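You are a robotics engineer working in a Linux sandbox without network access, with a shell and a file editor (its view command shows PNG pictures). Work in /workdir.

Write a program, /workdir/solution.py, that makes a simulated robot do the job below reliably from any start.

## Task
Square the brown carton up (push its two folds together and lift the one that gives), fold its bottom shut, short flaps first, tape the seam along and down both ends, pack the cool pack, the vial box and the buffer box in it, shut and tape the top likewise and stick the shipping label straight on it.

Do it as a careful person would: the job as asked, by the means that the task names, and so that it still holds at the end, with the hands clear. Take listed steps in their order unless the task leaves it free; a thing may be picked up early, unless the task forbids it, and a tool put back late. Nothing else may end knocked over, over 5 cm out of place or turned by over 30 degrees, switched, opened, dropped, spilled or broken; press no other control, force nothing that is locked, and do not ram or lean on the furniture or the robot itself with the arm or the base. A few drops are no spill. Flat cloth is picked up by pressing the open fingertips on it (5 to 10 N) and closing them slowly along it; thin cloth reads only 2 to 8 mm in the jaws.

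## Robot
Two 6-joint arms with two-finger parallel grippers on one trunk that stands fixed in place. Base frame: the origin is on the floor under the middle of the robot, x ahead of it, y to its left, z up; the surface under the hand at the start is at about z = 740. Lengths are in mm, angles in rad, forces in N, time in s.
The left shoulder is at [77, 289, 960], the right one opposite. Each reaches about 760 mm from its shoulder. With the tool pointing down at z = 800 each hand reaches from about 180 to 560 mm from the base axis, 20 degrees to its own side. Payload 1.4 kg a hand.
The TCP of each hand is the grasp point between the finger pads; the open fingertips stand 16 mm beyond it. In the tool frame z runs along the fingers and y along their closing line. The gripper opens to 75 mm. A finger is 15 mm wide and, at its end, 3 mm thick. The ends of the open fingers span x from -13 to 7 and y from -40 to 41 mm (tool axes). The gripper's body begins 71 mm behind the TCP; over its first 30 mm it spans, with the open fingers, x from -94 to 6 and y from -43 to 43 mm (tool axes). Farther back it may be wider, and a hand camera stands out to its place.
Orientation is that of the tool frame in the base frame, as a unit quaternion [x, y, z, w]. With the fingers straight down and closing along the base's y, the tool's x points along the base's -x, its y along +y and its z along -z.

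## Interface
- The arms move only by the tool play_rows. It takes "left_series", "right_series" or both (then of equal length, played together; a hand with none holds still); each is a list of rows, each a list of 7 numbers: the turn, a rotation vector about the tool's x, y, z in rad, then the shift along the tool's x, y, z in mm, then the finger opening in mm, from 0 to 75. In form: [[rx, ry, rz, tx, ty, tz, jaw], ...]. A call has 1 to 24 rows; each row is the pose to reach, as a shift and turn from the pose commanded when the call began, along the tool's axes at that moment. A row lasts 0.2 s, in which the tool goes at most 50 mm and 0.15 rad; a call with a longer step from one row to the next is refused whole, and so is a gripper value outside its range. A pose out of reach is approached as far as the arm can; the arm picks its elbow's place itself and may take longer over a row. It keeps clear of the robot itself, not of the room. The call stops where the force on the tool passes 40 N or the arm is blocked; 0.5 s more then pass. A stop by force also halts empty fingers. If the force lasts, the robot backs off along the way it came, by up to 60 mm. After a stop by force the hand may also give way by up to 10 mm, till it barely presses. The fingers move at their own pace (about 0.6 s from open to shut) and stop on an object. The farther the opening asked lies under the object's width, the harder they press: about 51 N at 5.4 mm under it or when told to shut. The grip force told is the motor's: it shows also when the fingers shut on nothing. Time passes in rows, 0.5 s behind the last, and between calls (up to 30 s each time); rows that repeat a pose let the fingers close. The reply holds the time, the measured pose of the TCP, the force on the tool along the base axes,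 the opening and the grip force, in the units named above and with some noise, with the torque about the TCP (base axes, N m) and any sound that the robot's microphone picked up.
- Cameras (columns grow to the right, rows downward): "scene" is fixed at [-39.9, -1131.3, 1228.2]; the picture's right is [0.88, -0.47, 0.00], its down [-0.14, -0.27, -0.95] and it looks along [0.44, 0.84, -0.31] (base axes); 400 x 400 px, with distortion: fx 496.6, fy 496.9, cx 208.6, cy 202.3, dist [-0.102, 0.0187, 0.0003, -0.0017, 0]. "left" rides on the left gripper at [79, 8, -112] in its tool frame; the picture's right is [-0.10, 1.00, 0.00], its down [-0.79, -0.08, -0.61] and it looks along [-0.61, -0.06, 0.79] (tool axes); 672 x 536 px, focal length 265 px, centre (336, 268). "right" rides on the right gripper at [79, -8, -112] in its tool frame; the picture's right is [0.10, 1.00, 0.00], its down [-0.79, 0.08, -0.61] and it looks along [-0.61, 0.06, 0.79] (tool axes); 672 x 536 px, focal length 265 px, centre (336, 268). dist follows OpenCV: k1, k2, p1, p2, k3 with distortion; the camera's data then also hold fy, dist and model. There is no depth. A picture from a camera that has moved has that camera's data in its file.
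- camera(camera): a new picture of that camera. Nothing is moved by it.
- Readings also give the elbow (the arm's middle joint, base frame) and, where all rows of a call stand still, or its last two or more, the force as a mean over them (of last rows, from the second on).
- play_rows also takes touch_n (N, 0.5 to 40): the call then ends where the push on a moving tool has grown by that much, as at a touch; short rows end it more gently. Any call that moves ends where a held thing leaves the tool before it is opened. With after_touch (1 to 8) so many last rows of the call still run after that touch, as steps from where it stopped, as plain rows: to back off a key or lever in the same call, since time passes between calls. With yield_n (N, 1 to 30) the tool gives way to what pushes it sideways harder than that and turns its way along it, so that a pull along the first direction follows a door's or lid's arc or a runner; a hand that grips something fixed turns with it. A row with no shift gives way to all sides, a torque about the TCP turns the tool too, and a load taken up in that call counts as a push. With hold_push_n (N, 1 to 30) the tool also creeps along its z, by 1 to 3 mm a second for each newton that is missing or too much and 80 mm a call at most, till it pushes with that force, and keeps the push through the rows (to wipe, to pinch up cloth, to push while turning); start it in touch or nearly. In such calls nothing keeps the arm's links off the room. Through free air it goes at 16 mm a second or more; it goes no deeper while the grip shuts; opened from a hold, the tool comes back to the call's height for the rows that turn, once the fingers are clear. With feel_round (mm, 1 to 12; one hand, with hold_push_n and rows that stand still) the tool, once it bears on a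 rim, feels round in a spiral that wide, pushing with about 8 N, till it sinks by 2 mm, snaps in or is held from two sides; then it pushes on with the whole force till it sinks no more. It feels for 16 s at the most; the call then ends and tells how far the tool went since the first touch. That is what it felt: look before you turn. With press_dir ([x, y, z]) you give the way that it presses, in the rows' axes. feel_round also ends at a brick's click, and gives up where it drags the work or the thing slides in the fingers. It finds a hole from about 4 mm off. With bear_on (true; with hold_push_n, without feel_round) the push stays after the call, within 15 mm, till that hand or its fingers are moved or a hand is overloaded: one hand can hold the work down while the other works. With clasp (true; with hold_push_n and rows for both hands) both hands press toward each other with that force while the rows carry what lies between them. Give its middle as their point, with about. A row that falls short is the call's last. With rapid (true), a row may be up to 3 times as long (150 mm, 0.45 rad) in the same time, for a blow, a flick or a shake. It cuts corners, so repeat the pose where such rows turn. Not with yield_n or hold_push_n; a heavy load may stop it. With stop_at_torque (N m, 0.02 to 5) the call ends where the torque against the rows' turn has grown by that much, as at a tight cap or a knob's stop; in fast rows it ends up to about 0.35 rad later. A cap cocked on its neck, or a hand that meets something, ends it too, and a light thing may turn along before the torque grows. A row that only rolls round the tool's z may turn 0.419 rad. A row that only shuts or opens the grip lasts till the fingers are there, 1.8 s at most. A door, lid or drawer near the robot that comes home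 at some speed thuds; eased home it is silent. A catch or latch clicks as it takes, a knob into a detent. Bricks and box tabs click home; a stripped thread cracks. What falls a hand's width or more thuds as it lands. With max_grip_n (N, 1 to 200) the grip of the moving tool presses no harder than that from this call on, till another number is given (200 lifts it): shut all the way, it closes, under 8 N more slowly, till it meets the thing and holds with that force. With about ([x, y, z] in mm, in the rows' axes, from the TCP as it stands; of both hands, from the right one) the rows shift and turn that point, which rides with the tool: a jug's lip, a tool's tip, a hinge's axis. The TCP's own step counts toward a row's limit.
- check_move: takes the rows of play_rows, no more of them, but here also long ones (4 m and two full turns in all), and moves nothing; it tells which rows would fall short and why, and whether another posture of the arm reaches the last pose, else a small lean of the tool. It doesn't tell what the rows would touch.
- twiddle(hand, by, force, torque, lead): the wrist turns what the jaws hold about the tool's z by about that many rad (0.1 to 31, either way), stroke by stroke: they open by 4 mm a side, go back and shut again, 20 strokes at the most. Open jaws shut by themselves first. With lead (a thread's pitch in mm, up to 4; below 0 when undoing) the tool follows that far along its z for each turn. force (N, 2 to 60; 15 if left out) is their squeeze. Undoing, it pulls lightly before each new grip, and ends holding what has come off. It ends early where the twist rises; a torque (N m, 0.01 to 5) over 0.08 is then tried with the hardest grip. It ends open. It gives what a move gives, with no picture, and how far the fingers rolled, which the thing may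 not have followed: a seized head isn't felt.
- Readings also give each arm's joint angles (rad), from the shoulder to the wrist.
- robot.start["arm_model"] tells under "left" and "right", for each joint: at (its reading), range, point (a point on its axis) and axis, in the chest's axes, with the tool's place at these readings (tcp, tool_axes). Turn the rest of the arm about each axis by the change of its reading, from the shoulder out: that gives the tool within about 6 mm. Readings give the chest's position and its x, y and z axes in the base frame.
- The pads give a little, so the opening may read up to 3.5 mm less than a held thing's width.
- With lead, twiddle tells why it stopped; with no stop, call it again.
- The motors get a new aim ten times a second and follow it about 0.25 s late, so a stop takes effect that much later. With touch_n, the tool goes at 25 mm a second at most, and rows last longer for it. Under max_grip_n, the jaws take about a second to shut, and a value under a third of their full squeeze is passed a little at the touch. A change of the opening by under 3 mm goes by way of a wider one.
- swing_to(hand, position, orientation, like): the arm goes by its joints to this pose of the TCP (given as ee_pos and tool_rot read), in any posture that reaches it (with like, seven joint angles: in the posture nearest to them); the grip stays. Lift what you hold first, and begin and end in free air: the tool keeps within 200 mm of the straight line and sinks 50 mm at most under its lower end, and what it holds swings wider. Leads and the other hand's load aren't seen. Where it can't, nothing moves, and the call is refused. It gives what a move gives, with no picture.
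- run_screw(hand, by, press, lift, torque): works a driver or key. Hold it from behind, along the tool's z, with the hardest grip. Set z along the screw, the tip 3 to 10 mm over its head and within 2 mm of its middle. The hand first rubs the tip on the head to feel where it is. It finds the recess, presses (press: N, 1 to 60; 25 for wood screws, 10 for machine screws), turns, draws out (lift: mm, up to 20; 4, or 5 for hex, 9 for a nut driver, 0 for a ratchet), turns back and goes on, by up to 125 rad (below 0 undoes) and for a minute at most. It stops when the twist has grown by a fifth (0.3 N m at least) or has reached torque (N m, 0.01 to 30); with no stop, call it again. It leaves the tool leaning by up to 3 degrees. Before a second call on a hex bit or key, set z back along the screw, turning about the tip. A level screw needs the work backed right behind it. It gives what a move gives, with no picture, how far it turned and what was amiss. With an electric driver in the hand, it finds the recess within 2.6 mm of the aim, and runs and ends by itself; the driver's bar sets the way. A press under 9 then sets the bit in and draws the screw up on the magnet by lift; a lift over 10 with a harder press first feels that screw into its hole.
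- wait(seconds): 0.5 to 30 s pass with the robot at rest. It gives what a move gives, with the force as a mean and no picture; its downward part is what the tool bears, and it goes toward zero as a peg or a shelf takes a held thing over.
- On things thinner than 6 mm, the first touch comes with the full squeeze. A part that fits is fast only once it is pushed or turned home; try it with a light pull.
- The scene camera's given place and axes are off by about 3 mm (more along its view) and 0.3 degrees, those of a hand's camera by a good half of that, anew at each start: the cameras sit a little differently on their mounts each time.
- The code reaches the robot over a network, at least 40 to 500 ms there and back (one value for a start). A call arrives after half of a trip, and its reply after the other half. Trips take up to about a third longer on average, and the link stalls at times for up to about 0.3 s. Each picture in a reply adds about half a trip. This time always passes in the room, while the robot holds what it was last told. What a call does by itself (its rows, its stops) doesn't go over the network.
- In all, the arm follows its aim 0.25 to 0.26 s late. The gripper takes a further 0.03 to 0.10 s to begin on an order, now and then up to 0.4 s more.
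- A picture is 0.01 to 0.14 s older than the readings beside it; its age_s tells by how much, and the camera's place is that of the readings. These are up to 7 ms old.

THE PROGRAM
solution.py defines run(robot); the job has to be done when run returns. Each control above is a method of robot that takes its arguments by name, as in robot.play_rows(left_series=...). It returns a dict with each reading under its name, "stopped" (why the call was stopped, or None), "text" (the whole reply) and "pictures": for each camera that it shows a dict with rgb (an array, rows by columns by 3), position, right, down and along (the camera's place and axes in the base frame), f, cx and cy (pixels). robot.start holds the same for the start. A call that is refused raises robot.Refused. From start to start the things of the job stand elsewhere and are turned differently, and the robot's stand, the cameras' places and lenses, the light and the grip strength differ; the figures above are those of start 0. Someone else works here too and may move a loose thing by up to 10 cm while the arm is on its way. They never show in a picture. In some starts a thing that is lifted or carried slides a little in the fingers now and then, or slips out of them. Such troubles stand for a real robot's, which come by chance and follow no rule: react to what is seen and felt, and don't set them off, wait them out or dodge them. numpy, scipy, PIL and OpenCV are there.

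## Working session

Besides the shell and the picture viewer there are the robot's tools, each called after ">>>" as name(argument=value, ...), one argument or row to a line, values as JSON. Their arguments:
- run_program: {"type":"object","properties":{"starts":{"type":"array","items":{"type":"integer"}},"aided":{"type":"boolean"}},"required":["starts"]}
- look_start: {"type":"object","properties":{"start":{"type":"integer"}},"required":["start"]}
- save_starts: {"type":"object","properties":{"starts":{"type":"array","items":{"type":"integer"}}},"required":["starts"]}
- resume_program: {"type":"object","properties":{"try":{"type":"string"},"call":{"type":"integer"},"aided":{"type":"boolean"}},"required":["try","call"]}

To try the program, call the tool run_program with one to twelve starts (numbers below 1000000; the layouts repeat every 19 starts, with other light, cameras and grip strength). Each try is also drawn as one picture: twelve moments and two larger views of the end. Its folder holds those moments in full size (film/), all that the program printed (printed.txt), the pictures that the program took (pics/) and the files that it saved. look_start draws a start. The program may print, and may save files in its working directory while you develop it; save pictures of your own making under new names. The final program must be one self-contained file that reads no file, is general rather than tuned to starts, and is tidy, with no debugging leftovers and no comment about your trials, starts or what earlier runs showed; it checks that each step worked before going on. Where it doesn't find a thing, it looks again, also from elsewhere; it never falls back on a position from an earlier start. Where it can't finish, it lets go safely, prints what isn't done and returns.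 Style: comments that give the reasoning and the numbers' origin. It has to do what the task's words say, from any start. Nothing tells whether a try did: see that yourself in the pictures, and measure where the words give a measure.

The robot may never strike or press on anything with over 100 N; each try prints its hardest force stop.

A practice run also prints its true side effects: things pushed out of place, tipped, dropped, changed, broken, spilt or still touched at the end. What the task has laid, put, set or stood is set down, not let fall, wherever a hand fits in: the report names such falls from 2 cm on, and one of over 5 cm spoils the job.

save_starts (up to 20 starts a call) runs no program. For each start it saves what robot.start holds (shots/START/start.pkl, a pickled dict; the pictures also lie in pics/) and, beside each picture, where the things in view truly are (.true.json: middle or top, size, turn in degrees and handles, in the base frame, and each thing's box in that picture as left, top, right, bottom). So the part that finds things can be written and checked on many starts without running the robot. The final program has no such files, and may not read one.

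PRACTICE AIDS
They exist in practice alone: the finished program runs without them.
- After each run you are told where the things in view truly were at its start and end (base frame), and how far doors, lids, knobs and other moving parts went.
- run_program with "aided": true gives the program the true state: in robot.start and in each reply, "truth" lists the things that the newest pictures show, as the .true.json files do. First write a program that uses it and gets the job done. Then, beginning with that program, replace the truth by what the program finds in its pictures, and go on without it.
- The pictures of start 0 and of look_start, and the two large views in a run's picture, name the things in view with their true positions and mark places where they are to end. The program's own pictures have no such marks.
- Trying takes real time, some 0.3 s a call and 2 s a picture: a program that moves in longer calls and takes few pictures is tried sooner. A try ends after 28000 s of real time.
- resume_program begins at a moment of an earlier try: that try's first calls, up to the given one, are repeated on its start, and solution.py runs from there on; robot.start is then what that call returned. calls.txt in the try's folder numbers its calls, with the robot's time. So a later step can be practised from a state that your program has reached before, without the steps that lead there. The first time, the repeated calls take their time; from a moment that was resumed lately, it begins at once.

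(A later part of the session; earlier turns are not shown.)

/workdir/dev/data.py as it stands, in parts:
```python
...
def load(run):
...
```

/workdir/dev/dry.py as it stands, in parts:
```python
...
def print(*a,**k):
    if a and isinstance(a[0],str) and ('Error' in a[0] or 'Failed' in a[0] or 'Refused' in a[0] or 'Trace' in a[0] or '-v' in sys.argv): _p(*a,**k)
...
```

```bash
cd /workdir; cat dev/steps.py; cat dev/e36.py
```

```text
TIP=vec(-3,0,16)
def tr(b,k): return b.robot.truth['brown carton'+(' '+k if k else '')]
def lying_frame(b):
    t=tr(b,''); return Pose((*t['centre'][:2],TABLE),rz(rad(t['yaw']+90)))
def carry(a,q): return a.effort(q,(0,0,a.load[0]),a.load[1]) if getattr(a,'load',None) else 0
def drive(b,plans,jaws=None,**o):
    """plans: arm -> (poses, forces, at)"""
    rows={a:[] for a in plans}; bias={a:[] for a in plans}
    for a,(poses,forces,at) in plans.items():
        forces=np.broadcast_to(np.array(forces,float),(len(poses),3))
        for p,f in zip(poses,forces):
            q=a.errors.joints(p)
            if joint_room(q)<0: raise Failed(f'{a.hand} unreachable {p.p}')
            rows[a].append(q); bias[a].append(getattr(a,'b0',0)+a.effort(q,f,at)+carry(a,q))
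    return b.play(rows,jaws,bias,**o)
def track(b,plans,chunk=2,gain=.6,most=8,free=None,jaws=None,lag=99,**o):
    """like drive, but between short calls adds the force that the lag shows to be missing (not along `free`)"""
    n=len(next(iter(plans.values()))[0])
    i=waits=0
    while i<n:
        part={a:(p[i:i+chunk] if not waits else [p[i:i+chunk][-1]]*len(p[i:i+chunk]),np.broadcast_to(np.array(f,float),(n,3))[i:i+chunk]+getattr(a,'fx',0),at) for a,(p,f,at) in plans.items()}
        why=drive(b,part,jaws and {a:np.broadcast_to(j,n)[i:i+chunk] for a,j in jaws.items()},**o)
        if why: return why
        worst=0
        for a,(p,f,at) in part.items():
            T=np.array([load_torque(a.hand,a.q,forward(a.hand,a.q)@at,e) for e in np.eye(3)]); C=1000*(T/STIFFNESS)@T.T
            e=a.meant@at-a.pose@at
            if free is None: d=np.linalg.solve(C,e)
            else: U=np.linalg.svd([free])[2][1:]; d=U.T@np.linalg.solve(U@C@U.T,U@e)
            fx=getattr(a,'fx',0)+gain*d; a.fx=fx*min(1,most/np.linalg.norm(fx)); worst=max(worst,np.linalg.norm(e if free is None else U@e))
        if worst>lag and waits<3: waits+=1
        else: i+=chunk; waits=0
def both(b,lp,rp,step=30,jaws=None,**o):
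    return b.play({b.left:b.left.line(lp,step),b.right:b.right.line(rp,step)},jaws,**o)
def relax(b,*arms):
    for a in arms: a.b0=np.zeros(6); a.bias=np.zeros(6); a.fx=np.zeros(3)
def leaning(F,p,side=0,back=0,spin=0,tip=TIP):
    R=ry(-rad(back))@rx(-rad(side))@rz(rad(spin))@DOWN
    return F@Pose(vec(*p)-R@tip,R)
def drag(b,G):
    L,R=b.left,b.right; F=lying_frame(b)
    def P(F,a,z):
        p=F@(0,-75+110*SIDE[a.hand],0); return leaning(Pose(),(p[0],p[1],TABLE+z),12*SIDE[a.hand],5)
    b.play({a:a.arc(P(F,a,70)) for a in (L,R)},jaws={L:0,R:0}); both(b,[P(F,L,20)],[P(F,R,20)],15); b.settle(L,R); L.b0,R.b0=L.bias.copy(),R.bias.copy()
    drive(b,{a:([P(F,a,z) for z in (14,9,8,8,8)],[(0,0,-f) for f in (0,1,3,5,5)],TIP) for a in (L,R)})
    n=int(max(F.gap(G)[0]/10,F.gap(G)[1]/.05))+2; ts=np.r_[np.linspace(0,1,n)[1:],1,1]
    drive(b,{a:([P(F.toward(G,t),a,8) for t in ts],vec(0,0,-5)+2.5*unit(P(G,a,0).p-P(F,a,0).p),TIP) for a in (L,R)})
    drive(b,{a:([P(G,a,z) for z in (8,8,20,45,70)],[(0,0,-f) for f in (5,2,0,0,0)],TIP) for a in (L,R)}); relax(b,L,R); print('dragged',tr(b,'')['centre'],tr(b,'')['yaw'])
def square(b,peak=150):
    L,R=b.left,b.right; F=lying_frame(b)
    rp=lambda p,t=6,back=8:leaning(F,p,t,back)
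    b.play({L:L.arc(leaning(F,(3,120,60),45)),R:R.arc(rp((3,-280,60)))},jaws={L:0,R:0})
    both(b,[leaning(F,(3,120,12),45)],[rp((3,-280,12))],15); b.settle(L,R)
    stop=lambda tilt=45,d=(0,0,0):leaning(F,vec(3,116,-1)+d,tilt)
    both(b,[stop()],[rp((3,-272,1))],4)
    L.b0,R.b0=L.bias.copy(),R.bias.copy()
    drive(b,{L:([stop()]*3,[(0,0,0),(0,0,-6),(0,0,-12)],TIP)})
    A=(F.inv()@(L.pose@TIP))[1]-5
    span=lambda:np.linalg.norm(L.pose@TIP-R.pose@TIP)
    def go(poses,forces,at=TIP,ltilt=45,tag=''):
        forces=np.array(forces)
        drive(b,{R:(poses,forces@F.R.T,at),L:([stop(a) for a in np.ones(len(poses))*ltilt],[F.R@(0,-.7*f[1],-12) for f in forces],TIP)})
        if tag: show(b,R,tag=tag+' th %.1f span %.1f'%(th(b),span()))
    def lifted(ls,fs,tag=''):
        c=[rx(-rad(l))@vec(0,-376,0) for l in ls]
        go([rp(x+(3,A,1)) for x in c],[unit(-x)*f for x,f in zip(c,fs)],tag=tag)
    lifted([0]*4,[0,3,6,9]); lifted(np.linspace(0,8,8),[10]*8); lifted([8]*3,[13,16,16],'16'); last=span()
    for f in np.arange(19,35,3):
        lifted(8+vec(1.5,3,1.5,0,-1.5,0),[f]*6,str(f)); 
        if span()<last-4: break
        last=span()
    A=(F.inv()@(L.pose@TIP))[1]-5
    def fold(t): t=rad(t); return vec(3,A-220-150*np.cos(t),3.5+150*np.sin(t))
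    def force(t):
        return vec(0,np.interp(t,(25,35,50,70,90,105,120,150),(13,11,8,6,4,2.5,1.5,0)),-np.interp(t,(10,25,50,70,90,105,120,150),(2,3,4,5,7,9,9,7)))
    ts=np.linspace(25,46,7); go([rp(fold(t)+(0,-6,-4)) for t in ts],[force(t) for t in ts],tag='46')
    ts=np.linspace(43,12,8); go([rp(fold(t)+(0,-6,-4)) for t in ts],[force(t)*k for t,k in zip(ts,np.linspace(.6,0,8))])
    EDGE=vec(-28,0,-2)
    at=lambda t,off=0:finger(F,fold(t)+(-3,-3-off,2),np.interp(t,(30,105,150),(20,-8,-12)),-1,tip=EDGE)
    b.move(R,rp(fold(12)+(0,-25,10))); b.move(R,at(15,22)+(0,0,15),jaw=50); b.move(R,at(15,22),at(15,6),step=8); print('rest',th(b),tr(b,'')['centre'])
    def arc(ts,k=1):
        go([at(t) for t in ts],[force(t)*s for t,s in zip(ts,np.ones(len(ts))*k)],EDGE,np.interp(ts,(70,100),(45,50)),str(ts[-1]))
    arc([15]*4,[.2,.4,.6,.7])
    for a,c in ((17,46),(48,75),(78,108)): arc(np.arange(a,c+.1,3))
    b.play({L:L.line([stop(50,(0,25,8)),stop(50,(0,110,40)),stop(30,(0,130,130))],20)},biases={L:np.zeros(6)}); relax(b,L); print('free',th(b),tr(b,'')['centre'])
    for ts in (np.linspace(110,130,8),np.linspace(132,peak,8)):
        drive(b,{R:([at(t) for t in ts],[F.R@force(t) for t in ts],EDGE)}); show(b,R,tag='th %.1f %s'%(th(b),tr(b,'')['centre'])); print(F.inv()@(R.pose@EDGE))
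    ts=np.linspace(peak,84,18); drive(b,{R:([at(t) for t in ts],[F.R@force(t)*np.interp(t,(95,peak),(0,.7)) for t in ts],EDGE)})
    relax(b,R); b.move(R,R.meant+F.R@(0,-20,20),R.meant+F.R@(0,-60,70)); print('rest',carton_truth(b))
def clasp_pose(hand,C,phi,gap=0,beta=32):
    """C: frame at the middle between the end walls, y along the box"""
    s=SIDE[hand]; back=ry(rad(phi))@vec(0,s*np.cos(rad(beta)),np.sin(rad(beta)))
    R=axes(-back,vec(0,-s,0))
    return C@Pose(vec(0,s*(113.5+gap),0)-R@(-9,0,16),R)
def quarter(b,C,C2,top=165):
    L,R=b.left,b.right; arms=(L,R)
    P=lambda C,phi,gap=0:[clasp_pose(a.hand,C,phi,gap) for a in arms]
    a0,a1=-56,34
    u=P(C+(0,0,110),a0,45); b.play({L:L.arc(u[0]),R:R.arc(u[1])},jaws={L:75,R:75})
    u,v=P(C,a0,35),P(C,a0,10); both(b,[u[0],v[0]],[u[1],v[1]]); b.settle(L,R); L.b0,R.b0=L.bias.copy(),R.bias.copy()
    def go(seq):
        drive(b,{a:([clasp_pose(a.hand,c,phi,gap) for c,phi,gap,f in seq],[c.R@(0,-SIDE[a.hand]*f,0) for c,phi,gap,f in seq],TIP) for a in arms}); show(b,L,R)
    go([(C,a0,g,f) for g,f in ((6,0),(2,0),(0,2),(0,4),(0,6),(0,7),(0,7))])
    H=Pose((*C.p[:2],TABLE+top),C.R); H2=Pose((*C2.p[:2],TABLE+top),C2.R)
    go([(C.toward(H,t),a0,0,7) for t in np.linspace(.1,1,6)]+[(H.toward(H2,t),a0+90*t,0,7) for t in np.linspace(.05,1,16)]); print(carton_truth(b))
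    go([(H2.toward(C2+(0,0,-3),t),a1,0,7) for t in np.linspace(.15,1,8)])
    go([(C2,a1,g,f) for g,f in ((0,4),(0,1),(5,0),(15,0),(35,0))]); relax(b,L,R)
    u=P(C2+(0,0,60),a1-25,60); both(b,[u[0]],[u[1]]); print(carton_truth(b))
def finger(B,p,lean,side,out=None,tip=TIP):
    """hand leaning to its side by lean, the camera outward; tip at p in frame B"""
    R=rx(-side*rad(lean))@axes(-Z,side*Y)
    return B@Pose(vec(*p)-R@tip,R)
def box_frame(b):
    l,r=vec(*tr(b,'left wall')['centre']),vec(*tr(b,'right wall')['centre']); d=l-r; return Pose((l+r)/2+(0,0,47),rz(wrap(np.arctan2(d[1],d[0])-np.pi/2,np.pi)))
def flaps(b,end): return [tr(b,f'{k} {end} flap')['now'] for k in ('left','right','front','back')]
def short_flaps(b,B,peak,end,t0=0,hold=0,r=52):
    """B: frame in the middle of the open face at the short flaps' hinge height"""
    L,R=b.left,b.right; arms=(L,R); AT=vec(4,0,15)
    def at(a,t,off=0):
        s=SIDE[a.hand]; t=rad(t); d=3.5+off
        return finger(B,(0,s*(110-r*np.sin(t)+d*np.cos(t)),r*np.cos(t)+d*np.sin(t)),np.interp(deg(t),(100,150),(32,22)),s,tip=AT)
    def force(a,t,k):
        f=k*np.interp(t,(t0,t0+45),(.5,3)); t=rad(min(t,110)); return B.R@(0,-SIDE[a.hand]*f*np.cos(t),-f*np.sin(t))
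    b.play({a:a.arc(a.eased(at(a,0,25)+(0,0,20))) for a in arms},jaws={L:30,R:30}); both(b,[at(L,t0,15)],[at(R,t0,15)],15); b.settle(L,R); L.b0,R.b0=L.bias.copy(),R.bias.copy()
    def go(ts,k=1):
        drive(b,{a:([at(a,t) for t in ts],[force(a,t,k) for t in ts],AT) for a in arms})
    for a,c in ((t0,min(peak,70)),(min(peak,70),peak)):
        if c>a: go(np.linspace(a,c,int((c-a)/5)+2))
    print('peak',flaps(b,end),end=' ')
    while hold>0: b.take(b.robot.wait(seconds=min(hold,30))); hold-=30
    go(np.linspace(peak,max(peak-70,0),12),0)
    relax(b,L,R); both(b,[L.eased(at(L,0,25)+(0,0,20))],[R.eased(at(R,0,25)+(0,0,20))]); print('rest',flaps(b,end))
def bar_axes(az,slope,roll): return rz(rad(az))@ry(rad(slope))@rx(rad(roll))@ry(-rad(45))@axes(-Z,X)
def flap_point(s,t,r,d,y):
    t=rad(t); return vec(s*(75-r*np.sin(t)+d*np.cos(t)),y,3.7+r*np.cos(t)+d*np.sin(t))
ON=vec(-37,0,-11)
def long_flaps(b,B,end,held=False,yn=68,yf=-10):
    L,R=b.left,b.right; MID=vec(-50,0,-24); AT={L:ON,R:vec(6,10,-16)}
    st=lambda:f'{flaps(b,end)} {th(b)} {box_frame(b).p} {deg(box_frame(b).yaw):.1f}'
    def bar(z,y=0):
        Q=rz(rad(22))@rx(rad(45))@axes(-Z,Y); return B@Pose(vec(2,y+8,z)-Q@MID,Q)
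    def at(a,t,off=0):
        if a is L: Q=bar_axes(np.interp(t,(65,88),(-128,-135)),np.interp(t,(45,72,88),(17,12,4)),np.interp(t,(50,80),(35,28)))
        else: Q=ry(-rad(np.interp(t,(45,72),(39,43))))@rx(rad(40))@axes(-Z,-Y)
        s=-SIDE[a.hand]; return B@Pose(flap_point(s,t,75.8,2,yn if a is L else yf)+(s*off*.3,0,off)-Q@AT[a],Q)
    def force(a,t):
        return B.R@(SIDE[a.hand]*np.interp(t,(0,12,30,50,75),(2,4.5+(a is R),3+(a is R),2,0)),0,-np.interp(t,(0,30,50,75,90),(8,8,6,6,16 if a is L else 5))-(a is R))
    def go(ts,*arms):
        track(b,{a:([at(a,t) for t in ts],[force(a,t) for t in ts],AT[a]) for a in arms},chunk=3,gain=.5,most=4,free=Z); show(b,*arms,tag=f'{ts[-1]} '+st()+str([a.fx for a in arms]))
        if any(flaps(b,end)[2+(a is R)]<ts[-1]-25 for a in arms): raise Failed('jam')
    def touch(*arms): drive(b,{a:([at(a,0,o) for o in (8,3,0,0,0)],[force(a,0)*k*vec(k,1,1) for k in (0,.1,.4,.7,1)],AT[a]) for a in arms}); print('touch',st())
    if held:
        b.play({R:R.arc(R.eased(bar(85,-170))),L:L.arc(L.eased(at(L,0,25)+(0,90,10)))},jaws={L:0,R:0})
        both(b,[L.eased(at(L,0,22)+(0,20,0)),at(L,0,14)],[R.eased(bar(75,-30)),bar(45)],20); b.settle(L,R); L.b0,R.b0=L.bias.copy(),R.bias.copy()
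        zs=np.linspace(40,-18,10); drive(b,{R:([bar(z) for z in zs],[(0,0,-f) for f in np.interp(zs,(-18,25),(9,0))],MID)}); show(b,R,tag=st())
        touch(L); go(np.linspace(2,44,13),L)
        b.play({R:R.line([bar(0),bar(12,-5),bar(16,-110),R.eased(bar(30,-190)),R.eased(bar(85,-200))],15)},biases={R:np.zeros(6)}); relax(b,R); print('bar out',st())
        b.swing(R,R.eased(at(R,0,30)+(0,-110,15))); b.move(R,R.eased(at(R,0,30)),at(R,0,14),step=20); b.settle(R); R.b0=R.bias.copy()
        touch(R); go(np.linspace(2,44,10),R)
    else:
        b.play({a:a.arc(a.eased(at(a,0,30)+(0,100*SIDE[a.hand],15))) for a in (L,R)},jaws={L:0,R:0})
        both(b,[L.eased(at(L,0,30)),at(L,0,14)],[R.eased(at(R,0,30)),at(R,0,14)],20); b.settle(L,R); L.b0,R.b0=L.bias.copy(),R.bias.copy()
        touch(L,R); go(np.linspace(2,20,6),L,R); go(np.linspace(24,44,6),L,R)
    go(np.linspace(48,76,9),L,R); L.fx*=0; R.fx*=0
    ts=np.r_[np.linspace(78,90,6),90,90]; drive(b,{L:([at(L,t) for t in ts],[force(L,t) for t in ts],ON),R:([at(R,min(t,82)) for t in ts],(0,0,-4),AT[R])}); print(st())
    drive(b,{R:([at(R,82,o) for o in (0,5,15,30)],[(0,0,-f) for f in (2,0,0,0)],TIP)}); relax(b,R); b.move(R,R.eased(R.meant+(0,-160,40))); show(b,L,tag=st())
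def gun_frame(b):
    t=b.robot.truth['red tape gun']; return Pose((*t['centre'][:2],TABLE),rz(rad(t['yaw'])))
CARRY=Pose((-76,-18,28),DOWN); GRIP=Pose((-38,-18,28),axes(-Z,X)); ROLLER=vec(143,-52,29); NOSE=GRIP.inv()@ROLLER; RR=11.5
def gun_at(B,y,z,al,x=0):
    """tool pose with the roller's middle at (x,y,z) of frame B and the handle raised by al toward +y"""
    c,s=np.cos(rad(al)),np.sin(rad(al)); Q=np.array([[0,-c,-s],[0,-s,c],[-1,0,0]]).T
    return B@Pose(vec(x,y,z)-Q@ROLLER,Q)@GRIP
def pick_gun(b,grip):
    R=b.right; P=gun_frame(b)@grip
    b.swing(R,R.eased(P+(0,0,120)),jaw=60); snap(b,'right'); P=gun_frame(b)@grip; b.move(R,P+(0,0,45)); b.settle(R); b.move(R,P,step=12); b.settle(R); b.fingers(R,0,rows=5); show(b,R,tag='grip')
    b.move(R,P+(0,0,30),step=6); b.move(R,P+(0,0,90),step=20); show(b,R,tag='lifted'); snap(b,'right'); gun_truth(b,grip)
def gun_truth(b,grip):
    t=b.robot.truth['red tape gun']; G=(b.right.pose@grip.inv()).inv(); print('gun',t['yaw'],t['tilt'],G@t['centre']-(0,0,29),G@t['handles'][0]-(-93,-17,29))
def put_gun(b,G,grip):
    R=b.right; P=G@grip; b.move(R,P+(0,0,90)); b.move(R,P+(0,0,25),step=20); b.move(R,P+(0,0,0),step=6); show(b,R,tag='put'); b.fingers(R,60); b.move(R,P+(0,0,110))
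GUN_LOAD=(6.0,GRIP.inv()@vec(15,-5,25))
def roller(b,B): return B.inv()@(b.right.pose@NOSE)
def roll(b,B,seq,tag=''):
    """seq: (y,z,alpha,fy,fz)"""
    R=b.right; why=drive(b,{R:([gun_at(B,y,z,al) for y,z,al,fy,fz in seq],[B.R@(0,fy,fz) for y,z,al,fy,fz in seq],NOSE)})
    C=box_frame(b); print(f'#{b.robot.base+b.robot.n}',tag,vec(*seq[-1]),'at',roller(b,B),'F',R.force,'T',R.torque,'w%.1f'%R.width,'box',C.p,'%.1f'%deg(C.yaw),tr(b,'')['tilt'],flaps(b,MEMO.get('end','bottom'))[2:],why or '',*[f'{k}:{v}' for k,v in b.reply.items() if 'sound' in k or 'hear' in k])
def view_pose(a,eye,target,row=150,rolls=None):
    M=a.errors.mount(); ray=M.R@unit((0,row-267.5,264.8)); d=unit(vec(*target)-eye); best=None
    for r in rad(np.arange(-180,180,10) if rolls is None else vec(*rolls)):
        Q=rot(d*r)@axes(d,-Z+1e-3*-X)@axes(ray,X).T; P=Pose(vec(*eye)-Q@M.p,Q); s=min(a.room(P),.4)-.1*abs(r)
        if best is None or s>best[0]: best=(s,P)
    return best[1]
def look(b,a,eye,target,row=150,jaw=75):
    P=view_pose(a,vec(*eye),target,row); b.swing(a,P,jaw=jaw); return snap(b,a.hand)
def rollq(b,B,seq):
    R=b.right; why=drive(b,{R:([gun_at(B,y,z,al) for y,z,al,fy,fz in seq],[B.R@(0,fy,fz) for y,z,al,fy,fz in seq],NOSE)})
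    if why: raise Failed(why)
    return str(b.reply.get('heard',''))
def alpha(b,B):
    x=(B.inv()@b.right.pose@GRIP.inv()).R[:,0]; return deg(np.arctan2(-x[2],-x[1]))%360
def glide(b,P,n=None):
    R=b.right; g=R.meant.gap(P); n=n or int(max(g[0]/25,g[1]/.09))+2; return drive(b,{R:([R.meant.toward(P,t) for t in np.linspace(0,1,n)[1:]],(0,0,0),NOSE)})
def regrip(dx):
    global GRIP,NOSE,GUN_LOAD
    GRIP=Pose((-38-dx,-18,28),axes(-Z,X)); NOSE=GRIP.inv()@ROLLER; GUN_LOAD=(6.0,GRIP.inv()@vec(15,-5,25))
def against(Q,point,normal,depth):
    """pose with axes Q whose shut fingers reach `depth` below a wall's upper edge and touch it at `point`"""
    tip=vec((-10,-3,16),(-10,3,16),(6,-3,16),(6,3,16))@Q.T; root=vec((-90,-33,-66),(-90,33,-66),(6,-33,-66),(6,33,-66))@Q.T
    top=tip[:,2].min()+depth; k=(top-tip[:,2])/(root[:,2]-tip[:,2]); pts=np.r_[tip,tip+k[:,None]*(root-tip)]
    p=point-pts[4:].mean(0); return Pose(p-normal*((p+pts-point)@normal).min(),Q)
def steer(b,B,G,point,normal,turn,squeeze=4.5):
    """B, G: middle of the shut upper face now and then; the left tip holds `point`, the right one the opposite point"""
    arms=(b.left,b.right)
    def frame(t): return Pose(B.p+t*(G-B.p),rz(t*turn)@B.R)
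    def at(a,t,off=0,up=0):
        s=SIDE[a.hand]; F=frame(t); n=F.R@normal*s; p=F@(point*s)+n*off+Z*up
        return against(a.eased(Pose(p,rx(-s*rad(25))@DOWN),.25).R,p,n,24)
    def go(seq): return drive(b,{a:([at(a,t,off) for t,off,f in seq],[-f*SIDE[a.hand]*unit(frame(t).R@(unit(point)+normal)) for t,off,f in seq],TIP) for a in arms})
    b.play({a:a.arc(at(a,0,25,60)) for a in arms},jaws={a:0 for a in arms}); both(b,*[[at(a,0,18,30),at(a,0,15)] for a in arms],step=15); b.settle(*arms,within=2,tries=2)
    for a in arms: a.b0=a.bias.copy()
    go([(0,8,0),(0,3,0),(0,0,1),(0,0,3),(0,0,squeeze)]+[(t,0,squeeze) for t in np.linspace(0,1,int(abs(turn)/.075)+6)]+[(1,0,squeeze)]*2); show(b,*arms)
    go([(1,0,2),(1,2,0),(1,8,0),(1,15,0)]); relax(b,*arms); both(b,*[[at(a,1,25,60)] for a in arms],step=20); snap(b,'scene'); print('turned',box_frame(b).p,deg(box_frame(b).yaw))
def turn_box(b,B,centre):
    G=np.r_[centre,B.p[2]]
    steer(b,B,G,vec(78.5,50,0),X,rad(120)-B.yaw)
    C=box_frame(b)+(0,0,7); yaw=C.yaw%np.pi
    steer(b,Pose(C.p,rz(yaw)),G,vec(25,-113.5,0),-Y,np.pi-yaw)
def hold_pose(B,y=68,off=0): Q=bar_axes(-135,4,28); return B@Pose(vec(1,y,2+off)-Q@ON,Q)
def hold_box(b,B):
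    L=b.left; b.swing(L,L.eased(hold_pose(B,off=45)+(0,60,15)),jaw=0); b.move(L,hold_pose(B,off=30),hold_pose(B,off=12),step=20); b.settle(L); L.b0=L.bias.copy()
    drive(b,{L:([hold_pose(B,off=o) for o in (6,2,0,0,0)],[(0,0,-f) for f in (0,1,4,10,16)],ON)})
def tape_pass(b,B,end=25):
    """B: middle of the upper face"""
    L,R=b.left,b.right; al=95; W=-125
    glide(b,gun_at(B,-165,-20,al)); glide(b,gun_at(B,W-14,-52,al)); b.settle(R,within=2); R.b0=R.bias-carry(R,R.goal); print('ready',roller(b,B))
    seq=[(W-8,-52,0,0),(W-2,-52,.5,0),(W,-52,3,0),(W,-52,7,0),(W,-52,7.5,0)]+[(W,z,7.5,1.5) for z in np.linspace(-46,-12,6)]+[(W,-12,7.5,1.5),(W,-12,3,0),(W-3,-8,0,0),(W-3,6,0,0),(W+5,15,0,0),(W+15,17,0,0),(-104,15,0,0),(-104,12,0,-2),(-104,11.5,0,-6),(-104,11.5,0,-8),(-104,11.5,0,-8)]
    why=drive(b,{R:([gun_at(B,y,z,al) for y,z,fy,fz in seq],[B.R@(0,fy,fz) for y,z,fy,fz in seq],NOSE),L:([hold_pose(B)]*len(seq),[B.R@(0,-.4*fy,-24) for y,z,fy,fz in seq],ON)})
    print('wall',why,b.reply.get('heard'),roller(b,B),box_frame(b).p,R.width)
    print('top',rollq(b,B,[(y,11.5,al,1,-8) for y in np.linspace(-98,-45,10)]),roller(b,B),box_frame(b).p)
    drive(b,{L:([hold_pose(B,off=o) for o in (0,0,0,8,25)],[(0,0,-f) for f in (16,8,1,0,0)],ON)}); relax(b,L); b.move(L,L.eased(hold_pose(B,off=60)+(0,90,0)))
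    print('top',rollq(b,B,[(y,11.5,al,1,-8) for y in np.linspace(-39,end,11)]),roller(b,B),box_frame(b).p)
    rollq(b,B,[(end,z,al,0,-f) for z,f in ((11.5,4),(12,0),(25,0),(45,0))]); relax(b,R); glide(b,gun_at(B,-140,70,al)); print('off',b.reply.get('heard'),box_frame(b).p,flaps(b,MEMO.get('end','bottom')))
def station(): Q=rz(rad(70)); return Pose(vec(420,-400,TABLE)-Q@(37,8,0),Q)
def gun_down(b,B):
    R=b.right; glide(b,gun_at(B,-260,60,95)); P=station()@GRIP; drive(b,{R:([R.meant.toward(P+(0,0,110),t) for t in np.linspace(0,1,18)[1:]],(0,0,0),NOSE)})
    glide(b,P+(0,0,20)); drive(b,{R:([P+(0,0,z) for z in (14,8,3,0,0,0)],[(0,0,-f*GUN_LOAD[0]) for f in (0,0,0,.3,.7,1)],GUN_LOAD[1])}); show(b,R,tag='put'); R.load=None; relax(b,R); b.fingers(R,60); b.move(R,P+(0,0,110)); snap(b,'right'); print(gun_frame(b).p-station().p,deg(gun_frame(b).yaw))
def gun_up(b,B):
    R=b.right; P=gun_frame(b)@GRIP
    b.swing(R,R.eased(P+(0,0,120)),jaw=60); snap(b,'right'); P=gun_frame(b)@GRIP; b.move(R,P+(0,0,45)); b.settle(R); b.move(R,P,step=12); b.settle(R); b.fingers(R,0,rows=5); R.b0=R.bias.copy(); R.load=GUN_LOAD
    drive(b,{R:([P+(0,0,z) for z in (0,0,4,10,20,40,70,100)],[(0,0,-f*GUN_LOAD[0]) for f in (.6,.2,0,0,0,0,0,0)],GUN_LOAD[1])}); R.b0=np.zeros(6)
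    glide(b,gun_at(B,-260,40,95)); snap(b,'right'); gun_truth(b,GRIP)
def wall_frame(b):
    l,r=vec(*tr(b,'left wall')['centre']),vec(*tr(b,'right wall')['centre']); d=l-r; return Pose((l+r)/2,rz(wrap(np.arctan2(d[1],d[0])-np.pi/2,np.pi)))
def item_pose(b,name):
    t=b.robot.truth[name]; return Pose((*t['centre'][:2],t['foot_top_z'][0]),rz(rad(t['yaw']))),t['size']
def pack(b,name,B,x,y,floor,tilt,lean,tipz):
    """B: frame on the table under the box's middle; tipz: fingertips above the item's underside"""
    L=b.left; I,size=item_pose(b,name); G=Pose((0,0,tipz+16),axes(-Z,X))
    I=max((I,I@Pose(R=rz(np.pi))),key=lambda I:L.room(I@G+(0,0,20))); P=I@G
    b.swing(L,L.eased(P+(0,0,110)),jaw=75); b.move(L,L.eased(P+(0,0,45))); b.settle(L); b.move(L,P,step=12); b.settle(L); b.fingers(L,0,rows=5,max_grip_n=25); G=I.inv()@L.pose
    b.move(L,L.eased(P+(0,0,60)),step=15); b.move(L,L.eased(Pose((*P.p[:2],1000),P.R)),step=35)
    def at(k,up=0):
        Q=ry(-rad(tilt*k))@rx(-rad(lean*k))@rz(np.pi/2); return L.eased(B@Pose((x*k,y,floor+up+size[1]/2*abs(np.sin(rad(tilt*k)))),Q)@G,.12)
    b.swing(L,at(0,205-floor)); b.move(L,at(0,170-floor),at(0,140-floor),at(.2,115-floor),step=20); b.settle(L); show(b,L,tag='over')
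    b.move(L,at(.6,45),at(.9,20),at(1,8),at(1,0),step=8); show(b,L,tag='down')
    b.fingers(L,L.width+6,rows=4,max_grip_n=200); b.move(L,at(.9,20),at(.6,45),at(.2,115-floor),step=12)
    b.move(L,at(0,150-floor),at(0,200-floor),step=25); relax(b,L); b.fingers(L,75); snap(b,'left'); W=wall_frame(b); t=b.robot.truth[name]; print(name,W.inv()@t['centre'],t['yaw'],t['tilt'],'box',W.p,deg(W.yaw),flaps(b,'top'))
def label_frame(b):
    t=b.robot.truth['shipping label']; return Pose(t['centre'],rz(rad(t['yaw']+90)))
PAD=vec(-3,0,16)
def pinch(F,p,pitch):
    Q=ry(rad(pitch))@axes(X,Y); return F@Pose(vec(*p)-Q@PAD,Q)
def peel(b,pitch=35,depth=15):
    R=b.right; F=label_frame(b); g=vec(-57+depth,0,0); back=ry(rad(pitch))@-X
    b.swing(R,pinch(F,g+back*70+(0,0,20),pitch),jaw=36); b.move(R,pinch(F,g+back*35,pitch),step=15); b.settle(R); snap(b,'right')
    b.move(R,pinch(F,g+(-12,0,3),pitch),pinch(F,g,pitch),step=8); b.settle(R); snap(b,'right'); snap(b,'left'); b.fingers(R,0,rows=5); show(b,R,tag='pinched'); snap(b,'right'); snap(b,'left')
    for s in (30,60,90,130):
        b.move(R,pinch(F,g+s*vec(.23,0,.64),pitch),step=5); show(b,R,tag=str(s)); snap(b,'left'); t=b.robot.truth['shipping label']; print(t['centre'],t['yaw'],t['tilt'],t['foot_top_z'],b.robot.truth['label feeder']['centre'])
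    b.move(R,pinch(F,g+(-40,0,140),pitch),step=15); snap(b,'right'); snap(b,'left'); t=b.robot.truth['shipping label']; print(t['centre'],t['yaw'],t['tilt'],t['foot_top_z'])
def label_truth(b,B):
    snap(b,'scene'); t=b.robot.truth['shipping label']; print('  label',B.inv()@t['centre'],t['yaw'],t['tilt'],t['foot_top_z'],'box',box_frame(b).p,b.reply.get('heard',''))
def dab(B,x,y,off=0,lean=32): return leaning(B,(x,y,off),lean,0)
def lay(b,B,x=-35):
    L,R=b.left,b.right; F=B@Pose((x,0,0),rz(np.pi/2))
    def at(t,up=0): return pinch(F,vec(57-101*np.cos(rad(t)),0,101*np.sin(rad(t))+up),np.interp(t,(10,48),(31,35)))
    b.move(R,Pose((*R.meant.p[:2],1010),R.meant.R)); b.swing(R,at(48,70)); b.move(R,at(48,25),step=15); b.settle(R); snap(b,'right'); snap(b,'left'); label_truth(b,B)
    b.move(R,at(48,8),at(48),at(40),at(32),step=8); snap(b,'left'); label_truth(b,B)
    b.move(R,at(24),at(16),at(8),at(3),step=8); snap(b,'left'); snap(b,'right'); label_truth(b,B); show(b,R)
def run(robot):
    b=begin(robot,'7',call=485,run='066_start7');L,R=b.left,b.right
    try:
        B=box_frame(b)+(-3,0,7)
        b.swing(L,Pose((400,300,1000),DOWN)); look(b,L,(300,340,980),(345,20,860),row=130)
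        lay(b,B); print('call',b.robot.base+b.robot.n)
        x=-35
        b.swing(L,dab(B,x,60,70),jaw=0); b.move(L,dab(B,x,45,20),step=20); b.settle(L); L.b0=L.bias.copy()
        seq=[(45,o,f) for o,f in ((10,0),(3,0),(0,2),(0,5),(0,5))]+[(y,0,5) for y in np.linspace(40,5,6)]+[(5,0,6)]*2
        drive(b,{L:([dab(B,x,y,o) for y,o,f in seq],[(0,0,-f) for y,o,f in seq],TIP)}); show(b,L); snap(b,'right'); label_truth(b,B)
        P=R.meant; b.move(R,P+(0,0,4),P+(0,0,4),jaw=10); snap(b,'right'); label_truth(b,B)
        b.move(R,P+(0,-10,5),P+(0,-25,6),step=4); show(b,R); snap(b,'right'); label_truth(b,B)
        b.move(R,P+(0,-70,40),step=15); snap(b,'right'); label_truth(b,B)
        drive(b,{L:([dab(B,x,5,o) for o in (0,5,20,50)],[(0,0,-f) for f in (2,0,0,0)],TIP)}); relax(b,L); snap(b,'right'); snap(b,'left'); label_truth(b,B)
    except Exception as e: print(repr(e))
    finish(b)
```

```bash
cd /workdir; cat dev/mk.sh dev/devlib.py dev/dry.py; cat dev/data.py; cat tmp/lay.py; cat dev/e40.py
```

```text
#!/bin/bash
cd /workdir; cat src/[a-y]_*.py dev/devlib.py dev/steps.py $1 > solution.py; python3 -m py_compile solution.py
import pickle, os, time
np.set_printoptions(precision=1,suppress=True,linewidth=170)
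class Spy:
    """logs calls"""
    def __init__(s,robot): s.r=robot; s.start=robot.start; s.Refused=robot.Refused; s.log=[]; s.n=0; s.truth={}; s.note(robot.start,'start',{})
    def note(s,r,name,k):
        for t in r.get('truth') or []: s.truth[t['name']]=t
        d=dict(r); d['pictures']={c:{a:b for a,b in p.items() if a!='rgb'} for c,p in r.get('pictures',{}).items()}; d['call']=(name,k); s.log.append(d)
    body=None; base=0
    def keep(s):
        if s.body: STATES[s.base+s.n]={h:{k:np.copy(v) for k,v in vars(a).items() if k in('aim','goal','lean','bias','jaw','b0','fx')} for h,a in s.body.arms.items()}|{'truth':dict(s.truth),'memo':dict(MEMO)}
    def __getattr__(s,name):
        def f(**k):
            s.keep(); r=getattr(s.r,name)(**k); s.n+=1; s.note(r,name,k); [print('!!',s.base+s.n,a,r[a]) for a in r if 'leant' in a or 'out of reach' in a]; return r
        return f
SHOTS=[]; STATES={}; MEMO={}
def snap(b,cam,tag=''):
    r=b.robot.camera(camera=cam); p=r['pictures'][cam]
    v=dict(cam=cam,rgb=p['rgb'],f=p['f'],tag=tag,truth=r.get('truth'),raw={a:x for a,x in p.items() if a!='rgb'},tools={h:(a.pose.p,a.pose.R,a.width) for h,a in b.arms.items()})
    P=Pose(p['position'],np.array([p['right'],p['down'],p['along']]).T)
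    if cam!='scene':
        a=b.arms[cam]; u,_,w=np.linalg.svd(P.R); P.R=u@w
        q=inverse(cam,P@MOUNT[cam].inv()); v['q']=q; v['lean']=a.lean.copy(); P=a.errors.tool(q,a.lean)@a.errors.mount()
    v['c'],v['R']=P.p,P.R; SHOTS.append(v); return v
def carton_truth(b):
    T=b.robot.truth; o=[]
    for k in ('left wall','back wall','right wall'):
        if 'brown carton '+k in T: o.append('%s %.1f'%(k[0],T['brown carton '+k]['now']))
    for e in ('bottom','top'):
        o.append(e+' '+' '.join('%s%d'%(k[0],T[f'brown carton {k} {e} flap']['now']) for k in ('left','right','front','back') if f'brown carton {k} {e} flap' in T))
    for k in ('brown carton','brown carton inside'):
        if k in T: t=T[k]; o.append('%s %s y%d t%s'%(k[6:],t.get('centre',t.get('top')),t['yaw'],t.get('tilt')))
    return ' | '.join(o)
def show(b,*arms,tag=''):
    for a in arms:
        print(f"#{b.robot.base+b.robot.n} {tag} {a.hand[0]} at",a.pose.p,'off',a.pose.p-a.meant.p,'turn',deg(rotvec(a.pose.R@a.meant.R.T)),'F',a.force,'w %.1f g %.0f'%(a.width,a.grip),b.reply['stopped'] or '',*[f'{k}:{v}' for k,v in b.reply.items() if 'sound' in k or 'hear' in k])
def begin(robot,cal='3',anchor=True,call=0,run=None):
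    b=Body(Spy(robot)); b.robot.body=b; b.robot.base=call
    if run:
        S=pickle.load(open(f'/workdir/runs/{run}/states.pkl','rb'))[call]; anchor=False
        for h,a in b.arms.items(): vars(a).update(S[h]); a.jaw=float(a.jaw)
        b.robot.truth=S['truth']|b.robot.truth; MEMO.update(S['memo'])
    x=pickle.load(open(f'/workdir/tmp/cal_{cal}.pkl','rb'))
    for h in SIDE: b.arms[h].errors.x=x[h].copy()
    if anchor:
        for a in b.arms.values(): b.anchor(a)
    return b
def finish(b):
    b.robot.keep(); pickle.dump(STATES,open('states.pkl','wb')); print('last call',b.robot.base+b.robot.n)
    pickle.dump(b.robot.log,open('log.pkl','wb')); pickle.dump(SHOTS,open('shots.pkl','wb'))
def ortho(v,x0,x1,y0,y1,z,s=2,F=None):
    """picture: up = +x, left = +y (of frame F)"""
    xs=np.arange(x1,x0,-1/s);ys=np.arange(y1,y0,-1/s);A,B=np.meshgrid(xs,ys,indexing='ij')
    W=np.dstack([A,B,np.full_like(A,z)]); W=W if F is None else F@W
    P=(W-v['c'])@v['R'];uv=P[...,:2]/np.maximum(P[...,2:],1)*v['f']+[335.5,267.5]
    return cv2.remap(v['rgb'],uv.astype(np.float32),None,cv2.INTER_CUBIC)
def th(b): return b.robot.truth['brown carton left wall']['now']
def tilted(F,p,tilt,side,tip=(-3,0,16),spin=0):
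    """tool leaning to `side` (+1 left) by tilt deg, its tip at p in frame F"""
    R=rx(-side*rad(tilt))@rz(rad(spin))@DOWN
    return F@Pose(vec(*p)-R@tip,R)
def shift_item(b,name,dst,yaw2):
    L=b.left
    P=lambda p,y,z:Pose((p[0],p[1],z),rz(rad(y))@DOWN)
    for k in range(3):
        t=b.robot.truth[name]; src=t['centre']; yaw=wrap(t['yaw'],180)
        b.swing(L,P(src,yaw,860),jaw=75); snap(b,'left')
        if np.allclose(src,b.robot.truth[name]['centre'],atol=2): break
    b.move(L,P(src,yaw,800)); b.settle(L); b.move(L,P(src,yaw,764),step=12); b.fingers(L,0,rows=5,max_grip_n=25); show(b,L)
    b.move(L,P(src,yaw,840),P(dst,yaw2,840)); b.move(L,P(dst,yaw2,764),step=15); b.fingers(L,75,max_grip_n=200); b.move(L,P(dst,yaw2,860))
"""dry.py RUN [index]: plays solution.py on an ideal robot that starts from that run's logged state"""
import sys,pickle,os
src=open('/workdir/solution.py').read(); exec(src)
log=pickle.load(open(f'/workdir/runs/{sys.argv[1]}/log.pkl','rb')); n=int(sys.argv[2]) if len(sys.argv)>2 else len(log)-1
class Fake:
    class Refused(Exception): pass
    def __init__(s):
        s.d={};T={}
        for d in log[:n+1]:
            s.d.update({k:v for k,v in d.items() if k not in('pictures','call','truth')})
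            for t in d.get('truth') or []: T[t['name']]=t
        s.d['truth']=list(T.values()); s.d['stopped']=None; s.d['pictures']={}; s.start=dict(s.d); s.d['truth']=[]; s.t=0
        s.P={h:forward(h,np.delete(s.d[h+'_joint angles'],2)) for h in SIDE}
    def put(s,h,P):
        q=inverse(h,P); assert joint_room(q)>-0.01,(h,P.p); s.P[h]=P; s.d[h+'_joint angles']=np.insert(q,2,0).tolist()
    def play_rows(s,**k):
        for h in SIDE:
            rows=k.get(h+'_series')
            if rows is None: continue
            assert 1<=len(rows)<=24; P0=last=s.P[h]
            for r in rows:
                P=P0@Pose(r[3:6],rot(r[:3])); g=last.gap(P); assert g[0]<=50 and g[1]<=.15 and 0<=r[6]<=75,(g,r); s.put(h,P); last=P
            s.d[h+'_width']=max(rows[-1][6],22); m=len(rows)
        s.t+=.2*m+.8; return dict(s.d)
    def swing_to(s,hand,position,orientation,like=None): s.put(hand,Pose(position,Rotation.from_quat(orientation).as_matrix())); return dict(s.d)
    def wait(s,seconds): s.t+=seconds; return dict(s.d)
    def camera(s,camera):
        C=s.P[camera]@MOUNT[camera] if camera!='scene' else Pose()
        return dict(s.d,pictures={camera:dict(rgb=np.zeros((536,672,3),np.uint8),f=265,position=C.p,right=C.R[:,0],down=C.R[:,1],along=C.R[:,2])})
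os.chdir('/workdir/tmp'); show=lambda *a,**k:None; _p=print
def print(*a,**k):
    if a and isinstance(a[0],str) and ('Error' in a[0] or 'Failed' in a[0] or 'Refused' in a[0] or 'Trace' in a[0] or '-v' in sys.argv): _p(*a,**k)
f=Fake(); run(f); _p('dry ok, t=%.0f'%f.t)
exec(open('/workdir/dev/lib.py').read())
from PIL import Image
class Stub:
    def __init__(s,start): s.start=start
def load(run):
    log=pickle.load(open(f'/workdir/runs/{run}/log.pkl','rb')); S=pickle.load(open(f'/workdir/runs/{run}/shots.pkl','rb'))
    files=[f for f in sorted(glob.glob(f'/workdir/runs/{run}/pics/*.png')) if '/000_' not in f]
    b=Body(Stub(log[0])); V=[]; T={}
    for d in log:
        for t in d.get('truth') or []: T[t['name']]=t
    for v,f in zip(S,files):
        a=b.arms[v['cam']]; a.lean=v['lean']; o=b.arms[OTHER[a.hand]]; o.q=v['other']; a.width=75
        V.append(View(b,a,dict(v['raw'],rgb=np.array(Image.open(f).convert('RGB')))))
    return b,V,T
def save(ims,cols,f='/workdir/tmp/m.png',scale=1):
    ims=list(ims); ims+= [np.zeros_like(ims[0])]*(-len(ims)%cols)
    W=np.vstack([np.hstack(ims[i:i+cols]) for i in range(0,len(ims),cols)])
    Image.fromarray(cv2.resize(W.astype(np.uint8),None,fx=scale,fy=scale,interpolation=cv2.INTER_AREA)).save(f)
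def plan_grid(x0=120,x1=800,y0=-760,y1=700,s=2.,z=TABLE):
    A,B=np.meshgrid(np.arange(x1,x0,-s),np.arange(y1,y0,-s),indexing='ij'); return np.dstack([A,B,np.full_like(A,z)])
def median_ortho(V,G):
    S=[]
    for v in V:
        im,ok=v.sample(v.rgb,G); im=im.astype(np.float32); im[~ok]=np.nan; S.append(im)
    import warnings; warnings.simplefilter('ignore')
    return np.nan_to_num(np.nanmedian(S,0))
def loadcal(n,key='P'):
    b,V,T=load(f'{RUNS[n]}_start{n}'); P,x=pickle.load(open(f'/workdir/tmp/{key}_{n}.pkl','rb'))
    for h in x: b.arms[h].errors.x=x[h].copy()
    for v in V: v.update()
    return b,V,T,P
def tpose(t,z=None): return Pose((*t['centre'][:2],t['centre'][2] if z is None else z),rz(rad(t.get('yaw',0))))
def true_frames(T):
    o={}
    o['flat']=flat_truth(T)
    for k in ITEMS: o[k]=tpose(T[k],TABLE)
    o['gun']=tpose(T['red tape gun'],TABLE); o['label']=tpose(T['shipping label'],TABLE)@Pose(R=rz(np.pi/2)); return o
def err(s,F,period=2*np.pi): return 'none' if s is None else '%s %.1f° s%.2f'%(s.frame.p[:2]-F.p[:2],deg(wrap(s.frame.yaw-F.yaw,period)),s.support)
def draw(v,shapes,reach=3):
    im=v.rgb.copy()
    for s in shapes:
        if s is None: continue
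        for p in outline(v,s.solids())[1]: cv2.circle(im,tuple(np.round(p).astype(int)),1,(0,255,0),-1)
    return im

def flat_truth(T):
    if 'brown carton' in T: t=T['brown carton']; return Pose((*t['centre'][:2],TABLE),rz(rad(t['yaw']+90)))
    for k,off in (('left',35),('back',-150),('right',-185)):
        w=T.get(f'brown carton {k} wall')
        if w: Q=rz(np.arctan2(-w['axis'][1],-w['axis'][0])); return Pose(vec(*w['centre'][:2],TABLE)-Q@(0,off,0),Q)
RUNS={n:'068' for n in (1,6,11,14,18)}|{n:'069' for n in (0,2,3,4,5,7,8)}
def loadw(n):
    b,V,T,P=loadcal(n); x,S,lf,g=pickle.load(open(f'/workdir/tmp/W_{n}.pkl','rb'))
    for h in x: b.arms[h].errors.x=x[h].copy()
    for v in V: v.update()
    for a in b.both: balance(a,V)
    return b,V,T,P,S,lf,g
exec(open('/workdir/dev/data.py').read())
import json
def truth(n):
    T={}
    for f in sorted(glob.glob(f'/workdir/shots/{n}/pics/*.true.json')):
        d=json.load(open(f)); d=d if isinstance(d,list) else d.get('things',d)
        for t in d: T[t['name']]=t
    return T
if __name__=='__main__':
    T=truth(7)
    for k,t in T.items(): print(k,{a:b for a,b in t.items() if a not in('name','box')})
def run(robot):
    b=Body(Spy(robot)); b.things.update(UNSEEN); t0=time.time()
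    try:
        for a in b.arms.values(): b.anchor(a)
        travel(b,b.left,rest_pose('left'),75)
        for a in (b.right,b.left):
            for P in survey_poses(b,a):
                travel(b,a,P,75); v=snap(b,a.hand); v['other']=b.arms[OTHER[a.hand]].q.copy(); del v['rgb']
            travel(b,a,rest_pose(a.hand))
    except Exception as e: print(repr(e))
    print('real',time.time()-t0); finish(b)
```

```bash
cd /workdir; ls runs | tail -12; ls runs/069_start7 | head -20; ls shots | tr '\n' ' '; python3 - <<'E'
import json,glob
f=sorted(glob.glob('shots/7/**/*.true.json',recursive=True))
print(f)
d=json.load(open([x for x in f if 'scene' in x][0]))
for t in (d if isinstance(d,list) else d.get('things',d)):
    print(t)
E
```

```text
068_start11
068_start14
068_start18
068_start6
068_start9
069_start0
069_start2
069_start3
069_start4
069_start5
069_start7
069_start8
calls.txt
film
film.png
log.pkl
pics
printed.txt
shots.pkl
solution.py
states.pkl
0 1 10 11 12 13 14 15 16 17 18 2 3 4 5 6 7 8 9 ['shots/7/pics/000_left.true.json', 'shots/7/pics/000_right.true.json', 'shots/7/pics/000_scene.true.json']
{'name': 'brown carton', 'centre': [415.0, 75.0, 742.0], 'size': [220.0, 101.0, 4.0], 'yaw': -90.0, 'tilt': 0, 'foot_top_z': [740.0, 743.0], 'box': [202, 250, 282, 285]}
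{'name': 'cool pack', 'centre': [554.0, 380.0, 752.0], 'size': [122.0, 55.0, 24.0], 'yaw': 157.0, 'tilt': 0, 'foot_top_z': [740.0, 764.0], 'box': [83, 265, 124, 312]}
{'name': 'brown carton inside', 'top': [370.0, 75.0, 818.0], 'size': [208.0, 138.0], 'yaw': -90.0}
{'name': 'vial box', 'centre': [370.0, 260.0, 760.0], 'size': [105.0, 52.0, 40.0], 'yaw': -2.0, 'tilt': 0, 'foot_top_z': [740.0, 780.0], 'box': [185, 269, 245, 321]}
{'name': 'buffer box', 'centre': [502.0, 255.0, 758.0], 'size': [85.0, 46.0, 36.0], 'yaw': -47.0, 'tilt': 0, 'foot_top_z': [740.0, 776.0], 'box': [154, 249, 179, 287]}
{'name': 'shipping label', 'centre': [600.0, -225.0, 815.0], 'size': [76.0, 114.0, 0.0], 'yaw': -90.0, 'tilt': 0, 'foot_top_z': [814.0, 816.0]}
{'name': 'brown carton back bottom flap', 'centre': [326.0, -75.0, 751.0], 'handles': [[296.0, -111.0, 751.0]], 'moves': 'turns', 'axis': [0.0, -1.0, 0.0], 'pivot': [364.0, -75.0, 751.0], 'now': 0.0, 'shut_open': [90.0, 0.0], 'box': [281, 215, 350, 262]}
{'name': 'brown carton left bottom flap', 'centre': [330.0, 110.0, 748.0], 'handles': [[300.0, 86.0, 749.0]], 'moves': 'turns', 'axis': [0.0, -1.0, 0.03], 'pivot': [368.0, 110.0, 748.0], 'now': 0.0, 'shut_open': [90.0, 0.0], 'box': [239, 250, 307, 297]}
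{'name': 'brown carton back wall', 'centre': [415.0, -75.0, 751.0], 'moves': 'turns', 'axis': [-1.0, 0.0, 0.0], 'pivot': [415.0, -185.0, 749.0], 'now': 178.0, 'shut_open': [90.0, 0.0], 'box': [243, 203, 324, 250]}
{'name': 'brown carton front bottom flap', 'centre': [326.0, 75.0, 742.0], 'handles': [[296.0, 111.0, 742.0]], 'moves': 'turns', 'axis': [0.0, 1.0, 0.0], 'pivot': [364.0, 75.0, 742.0], 'now': 0.0, 'shut_open': [90.0, 0.0], 'box': [241, 250, 323, 300]}
{'name': 'brown carton left wall', 'centre': [415.0, 110.0, 748.0], 'moves': 'turns', 'axis': [-1.0, 0.0, 0.0], 'pivot': [415.0, 35.0, 749.0], 'now': 2.0, 'shut_open': [90.0, 0.0], 'box': [203, 235, 278, 282]}
{'name': 'brown carton back top flap', 'centre': [504.0, -75.0, 751.0], 'handles': [[534.0, -75.0, 751.0]], 'moves': 'turns', 'axis': [0.0, 1.0, 0.0], 'pivot': [466.0, -75.0, 751.0], 'now': 0.0, 'shut_open': [90.0, 0.0], 'box': [219, 197, 290, 235]}
{'name': 'brown carton left top flap', 'centre': [500.0, 110.0, 748.0], 'handles': [[530.0, 110.0, 748.0]], 'moves': 'turns', 'axis': [0.0, 1.0, -0.03], 'pivot': [462.0, 110.0, 748.0], 'now': 0.0, 'shut_open': [90.0, 0.0], 'box': [179, 225, 243, 264]}
{'name': 'brown carton front top flap', 'centre': [504.0, 75.0, 742.0], 'handles': [[534.0, 75.0, 742.0]], 'moves': 'turns', 'axis': [0.0, -1.0, 0.0], 'pivot': [466.0, 75.0, 742.0], 'now': 0.0, 'shut_open': [90.0, 0.0], 'box': [178, 226, 242, 265]}
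{'name': 'red tape gun', 'centre': [439.0, -351.0, 769.0], 'size': [307.0, 125.0, 58.0], 'yaw': 10.0, 'tilt': 0, 'foot_top_z': [740.0, 798.0], 'handles': [[350.0, -384.0, 769.0]], 'box': [283, 157, 363, 196]}
{'name': 'label feeder', 'centre': [626.0, -225.0, 777.0], 'size': [120.0, 118.0, 75.0], 'yaw': -90.0, 'tilt': 0, 'foot_top_z': [740.0, 815.0], 'box': [241, 172, 276, 198]}
```

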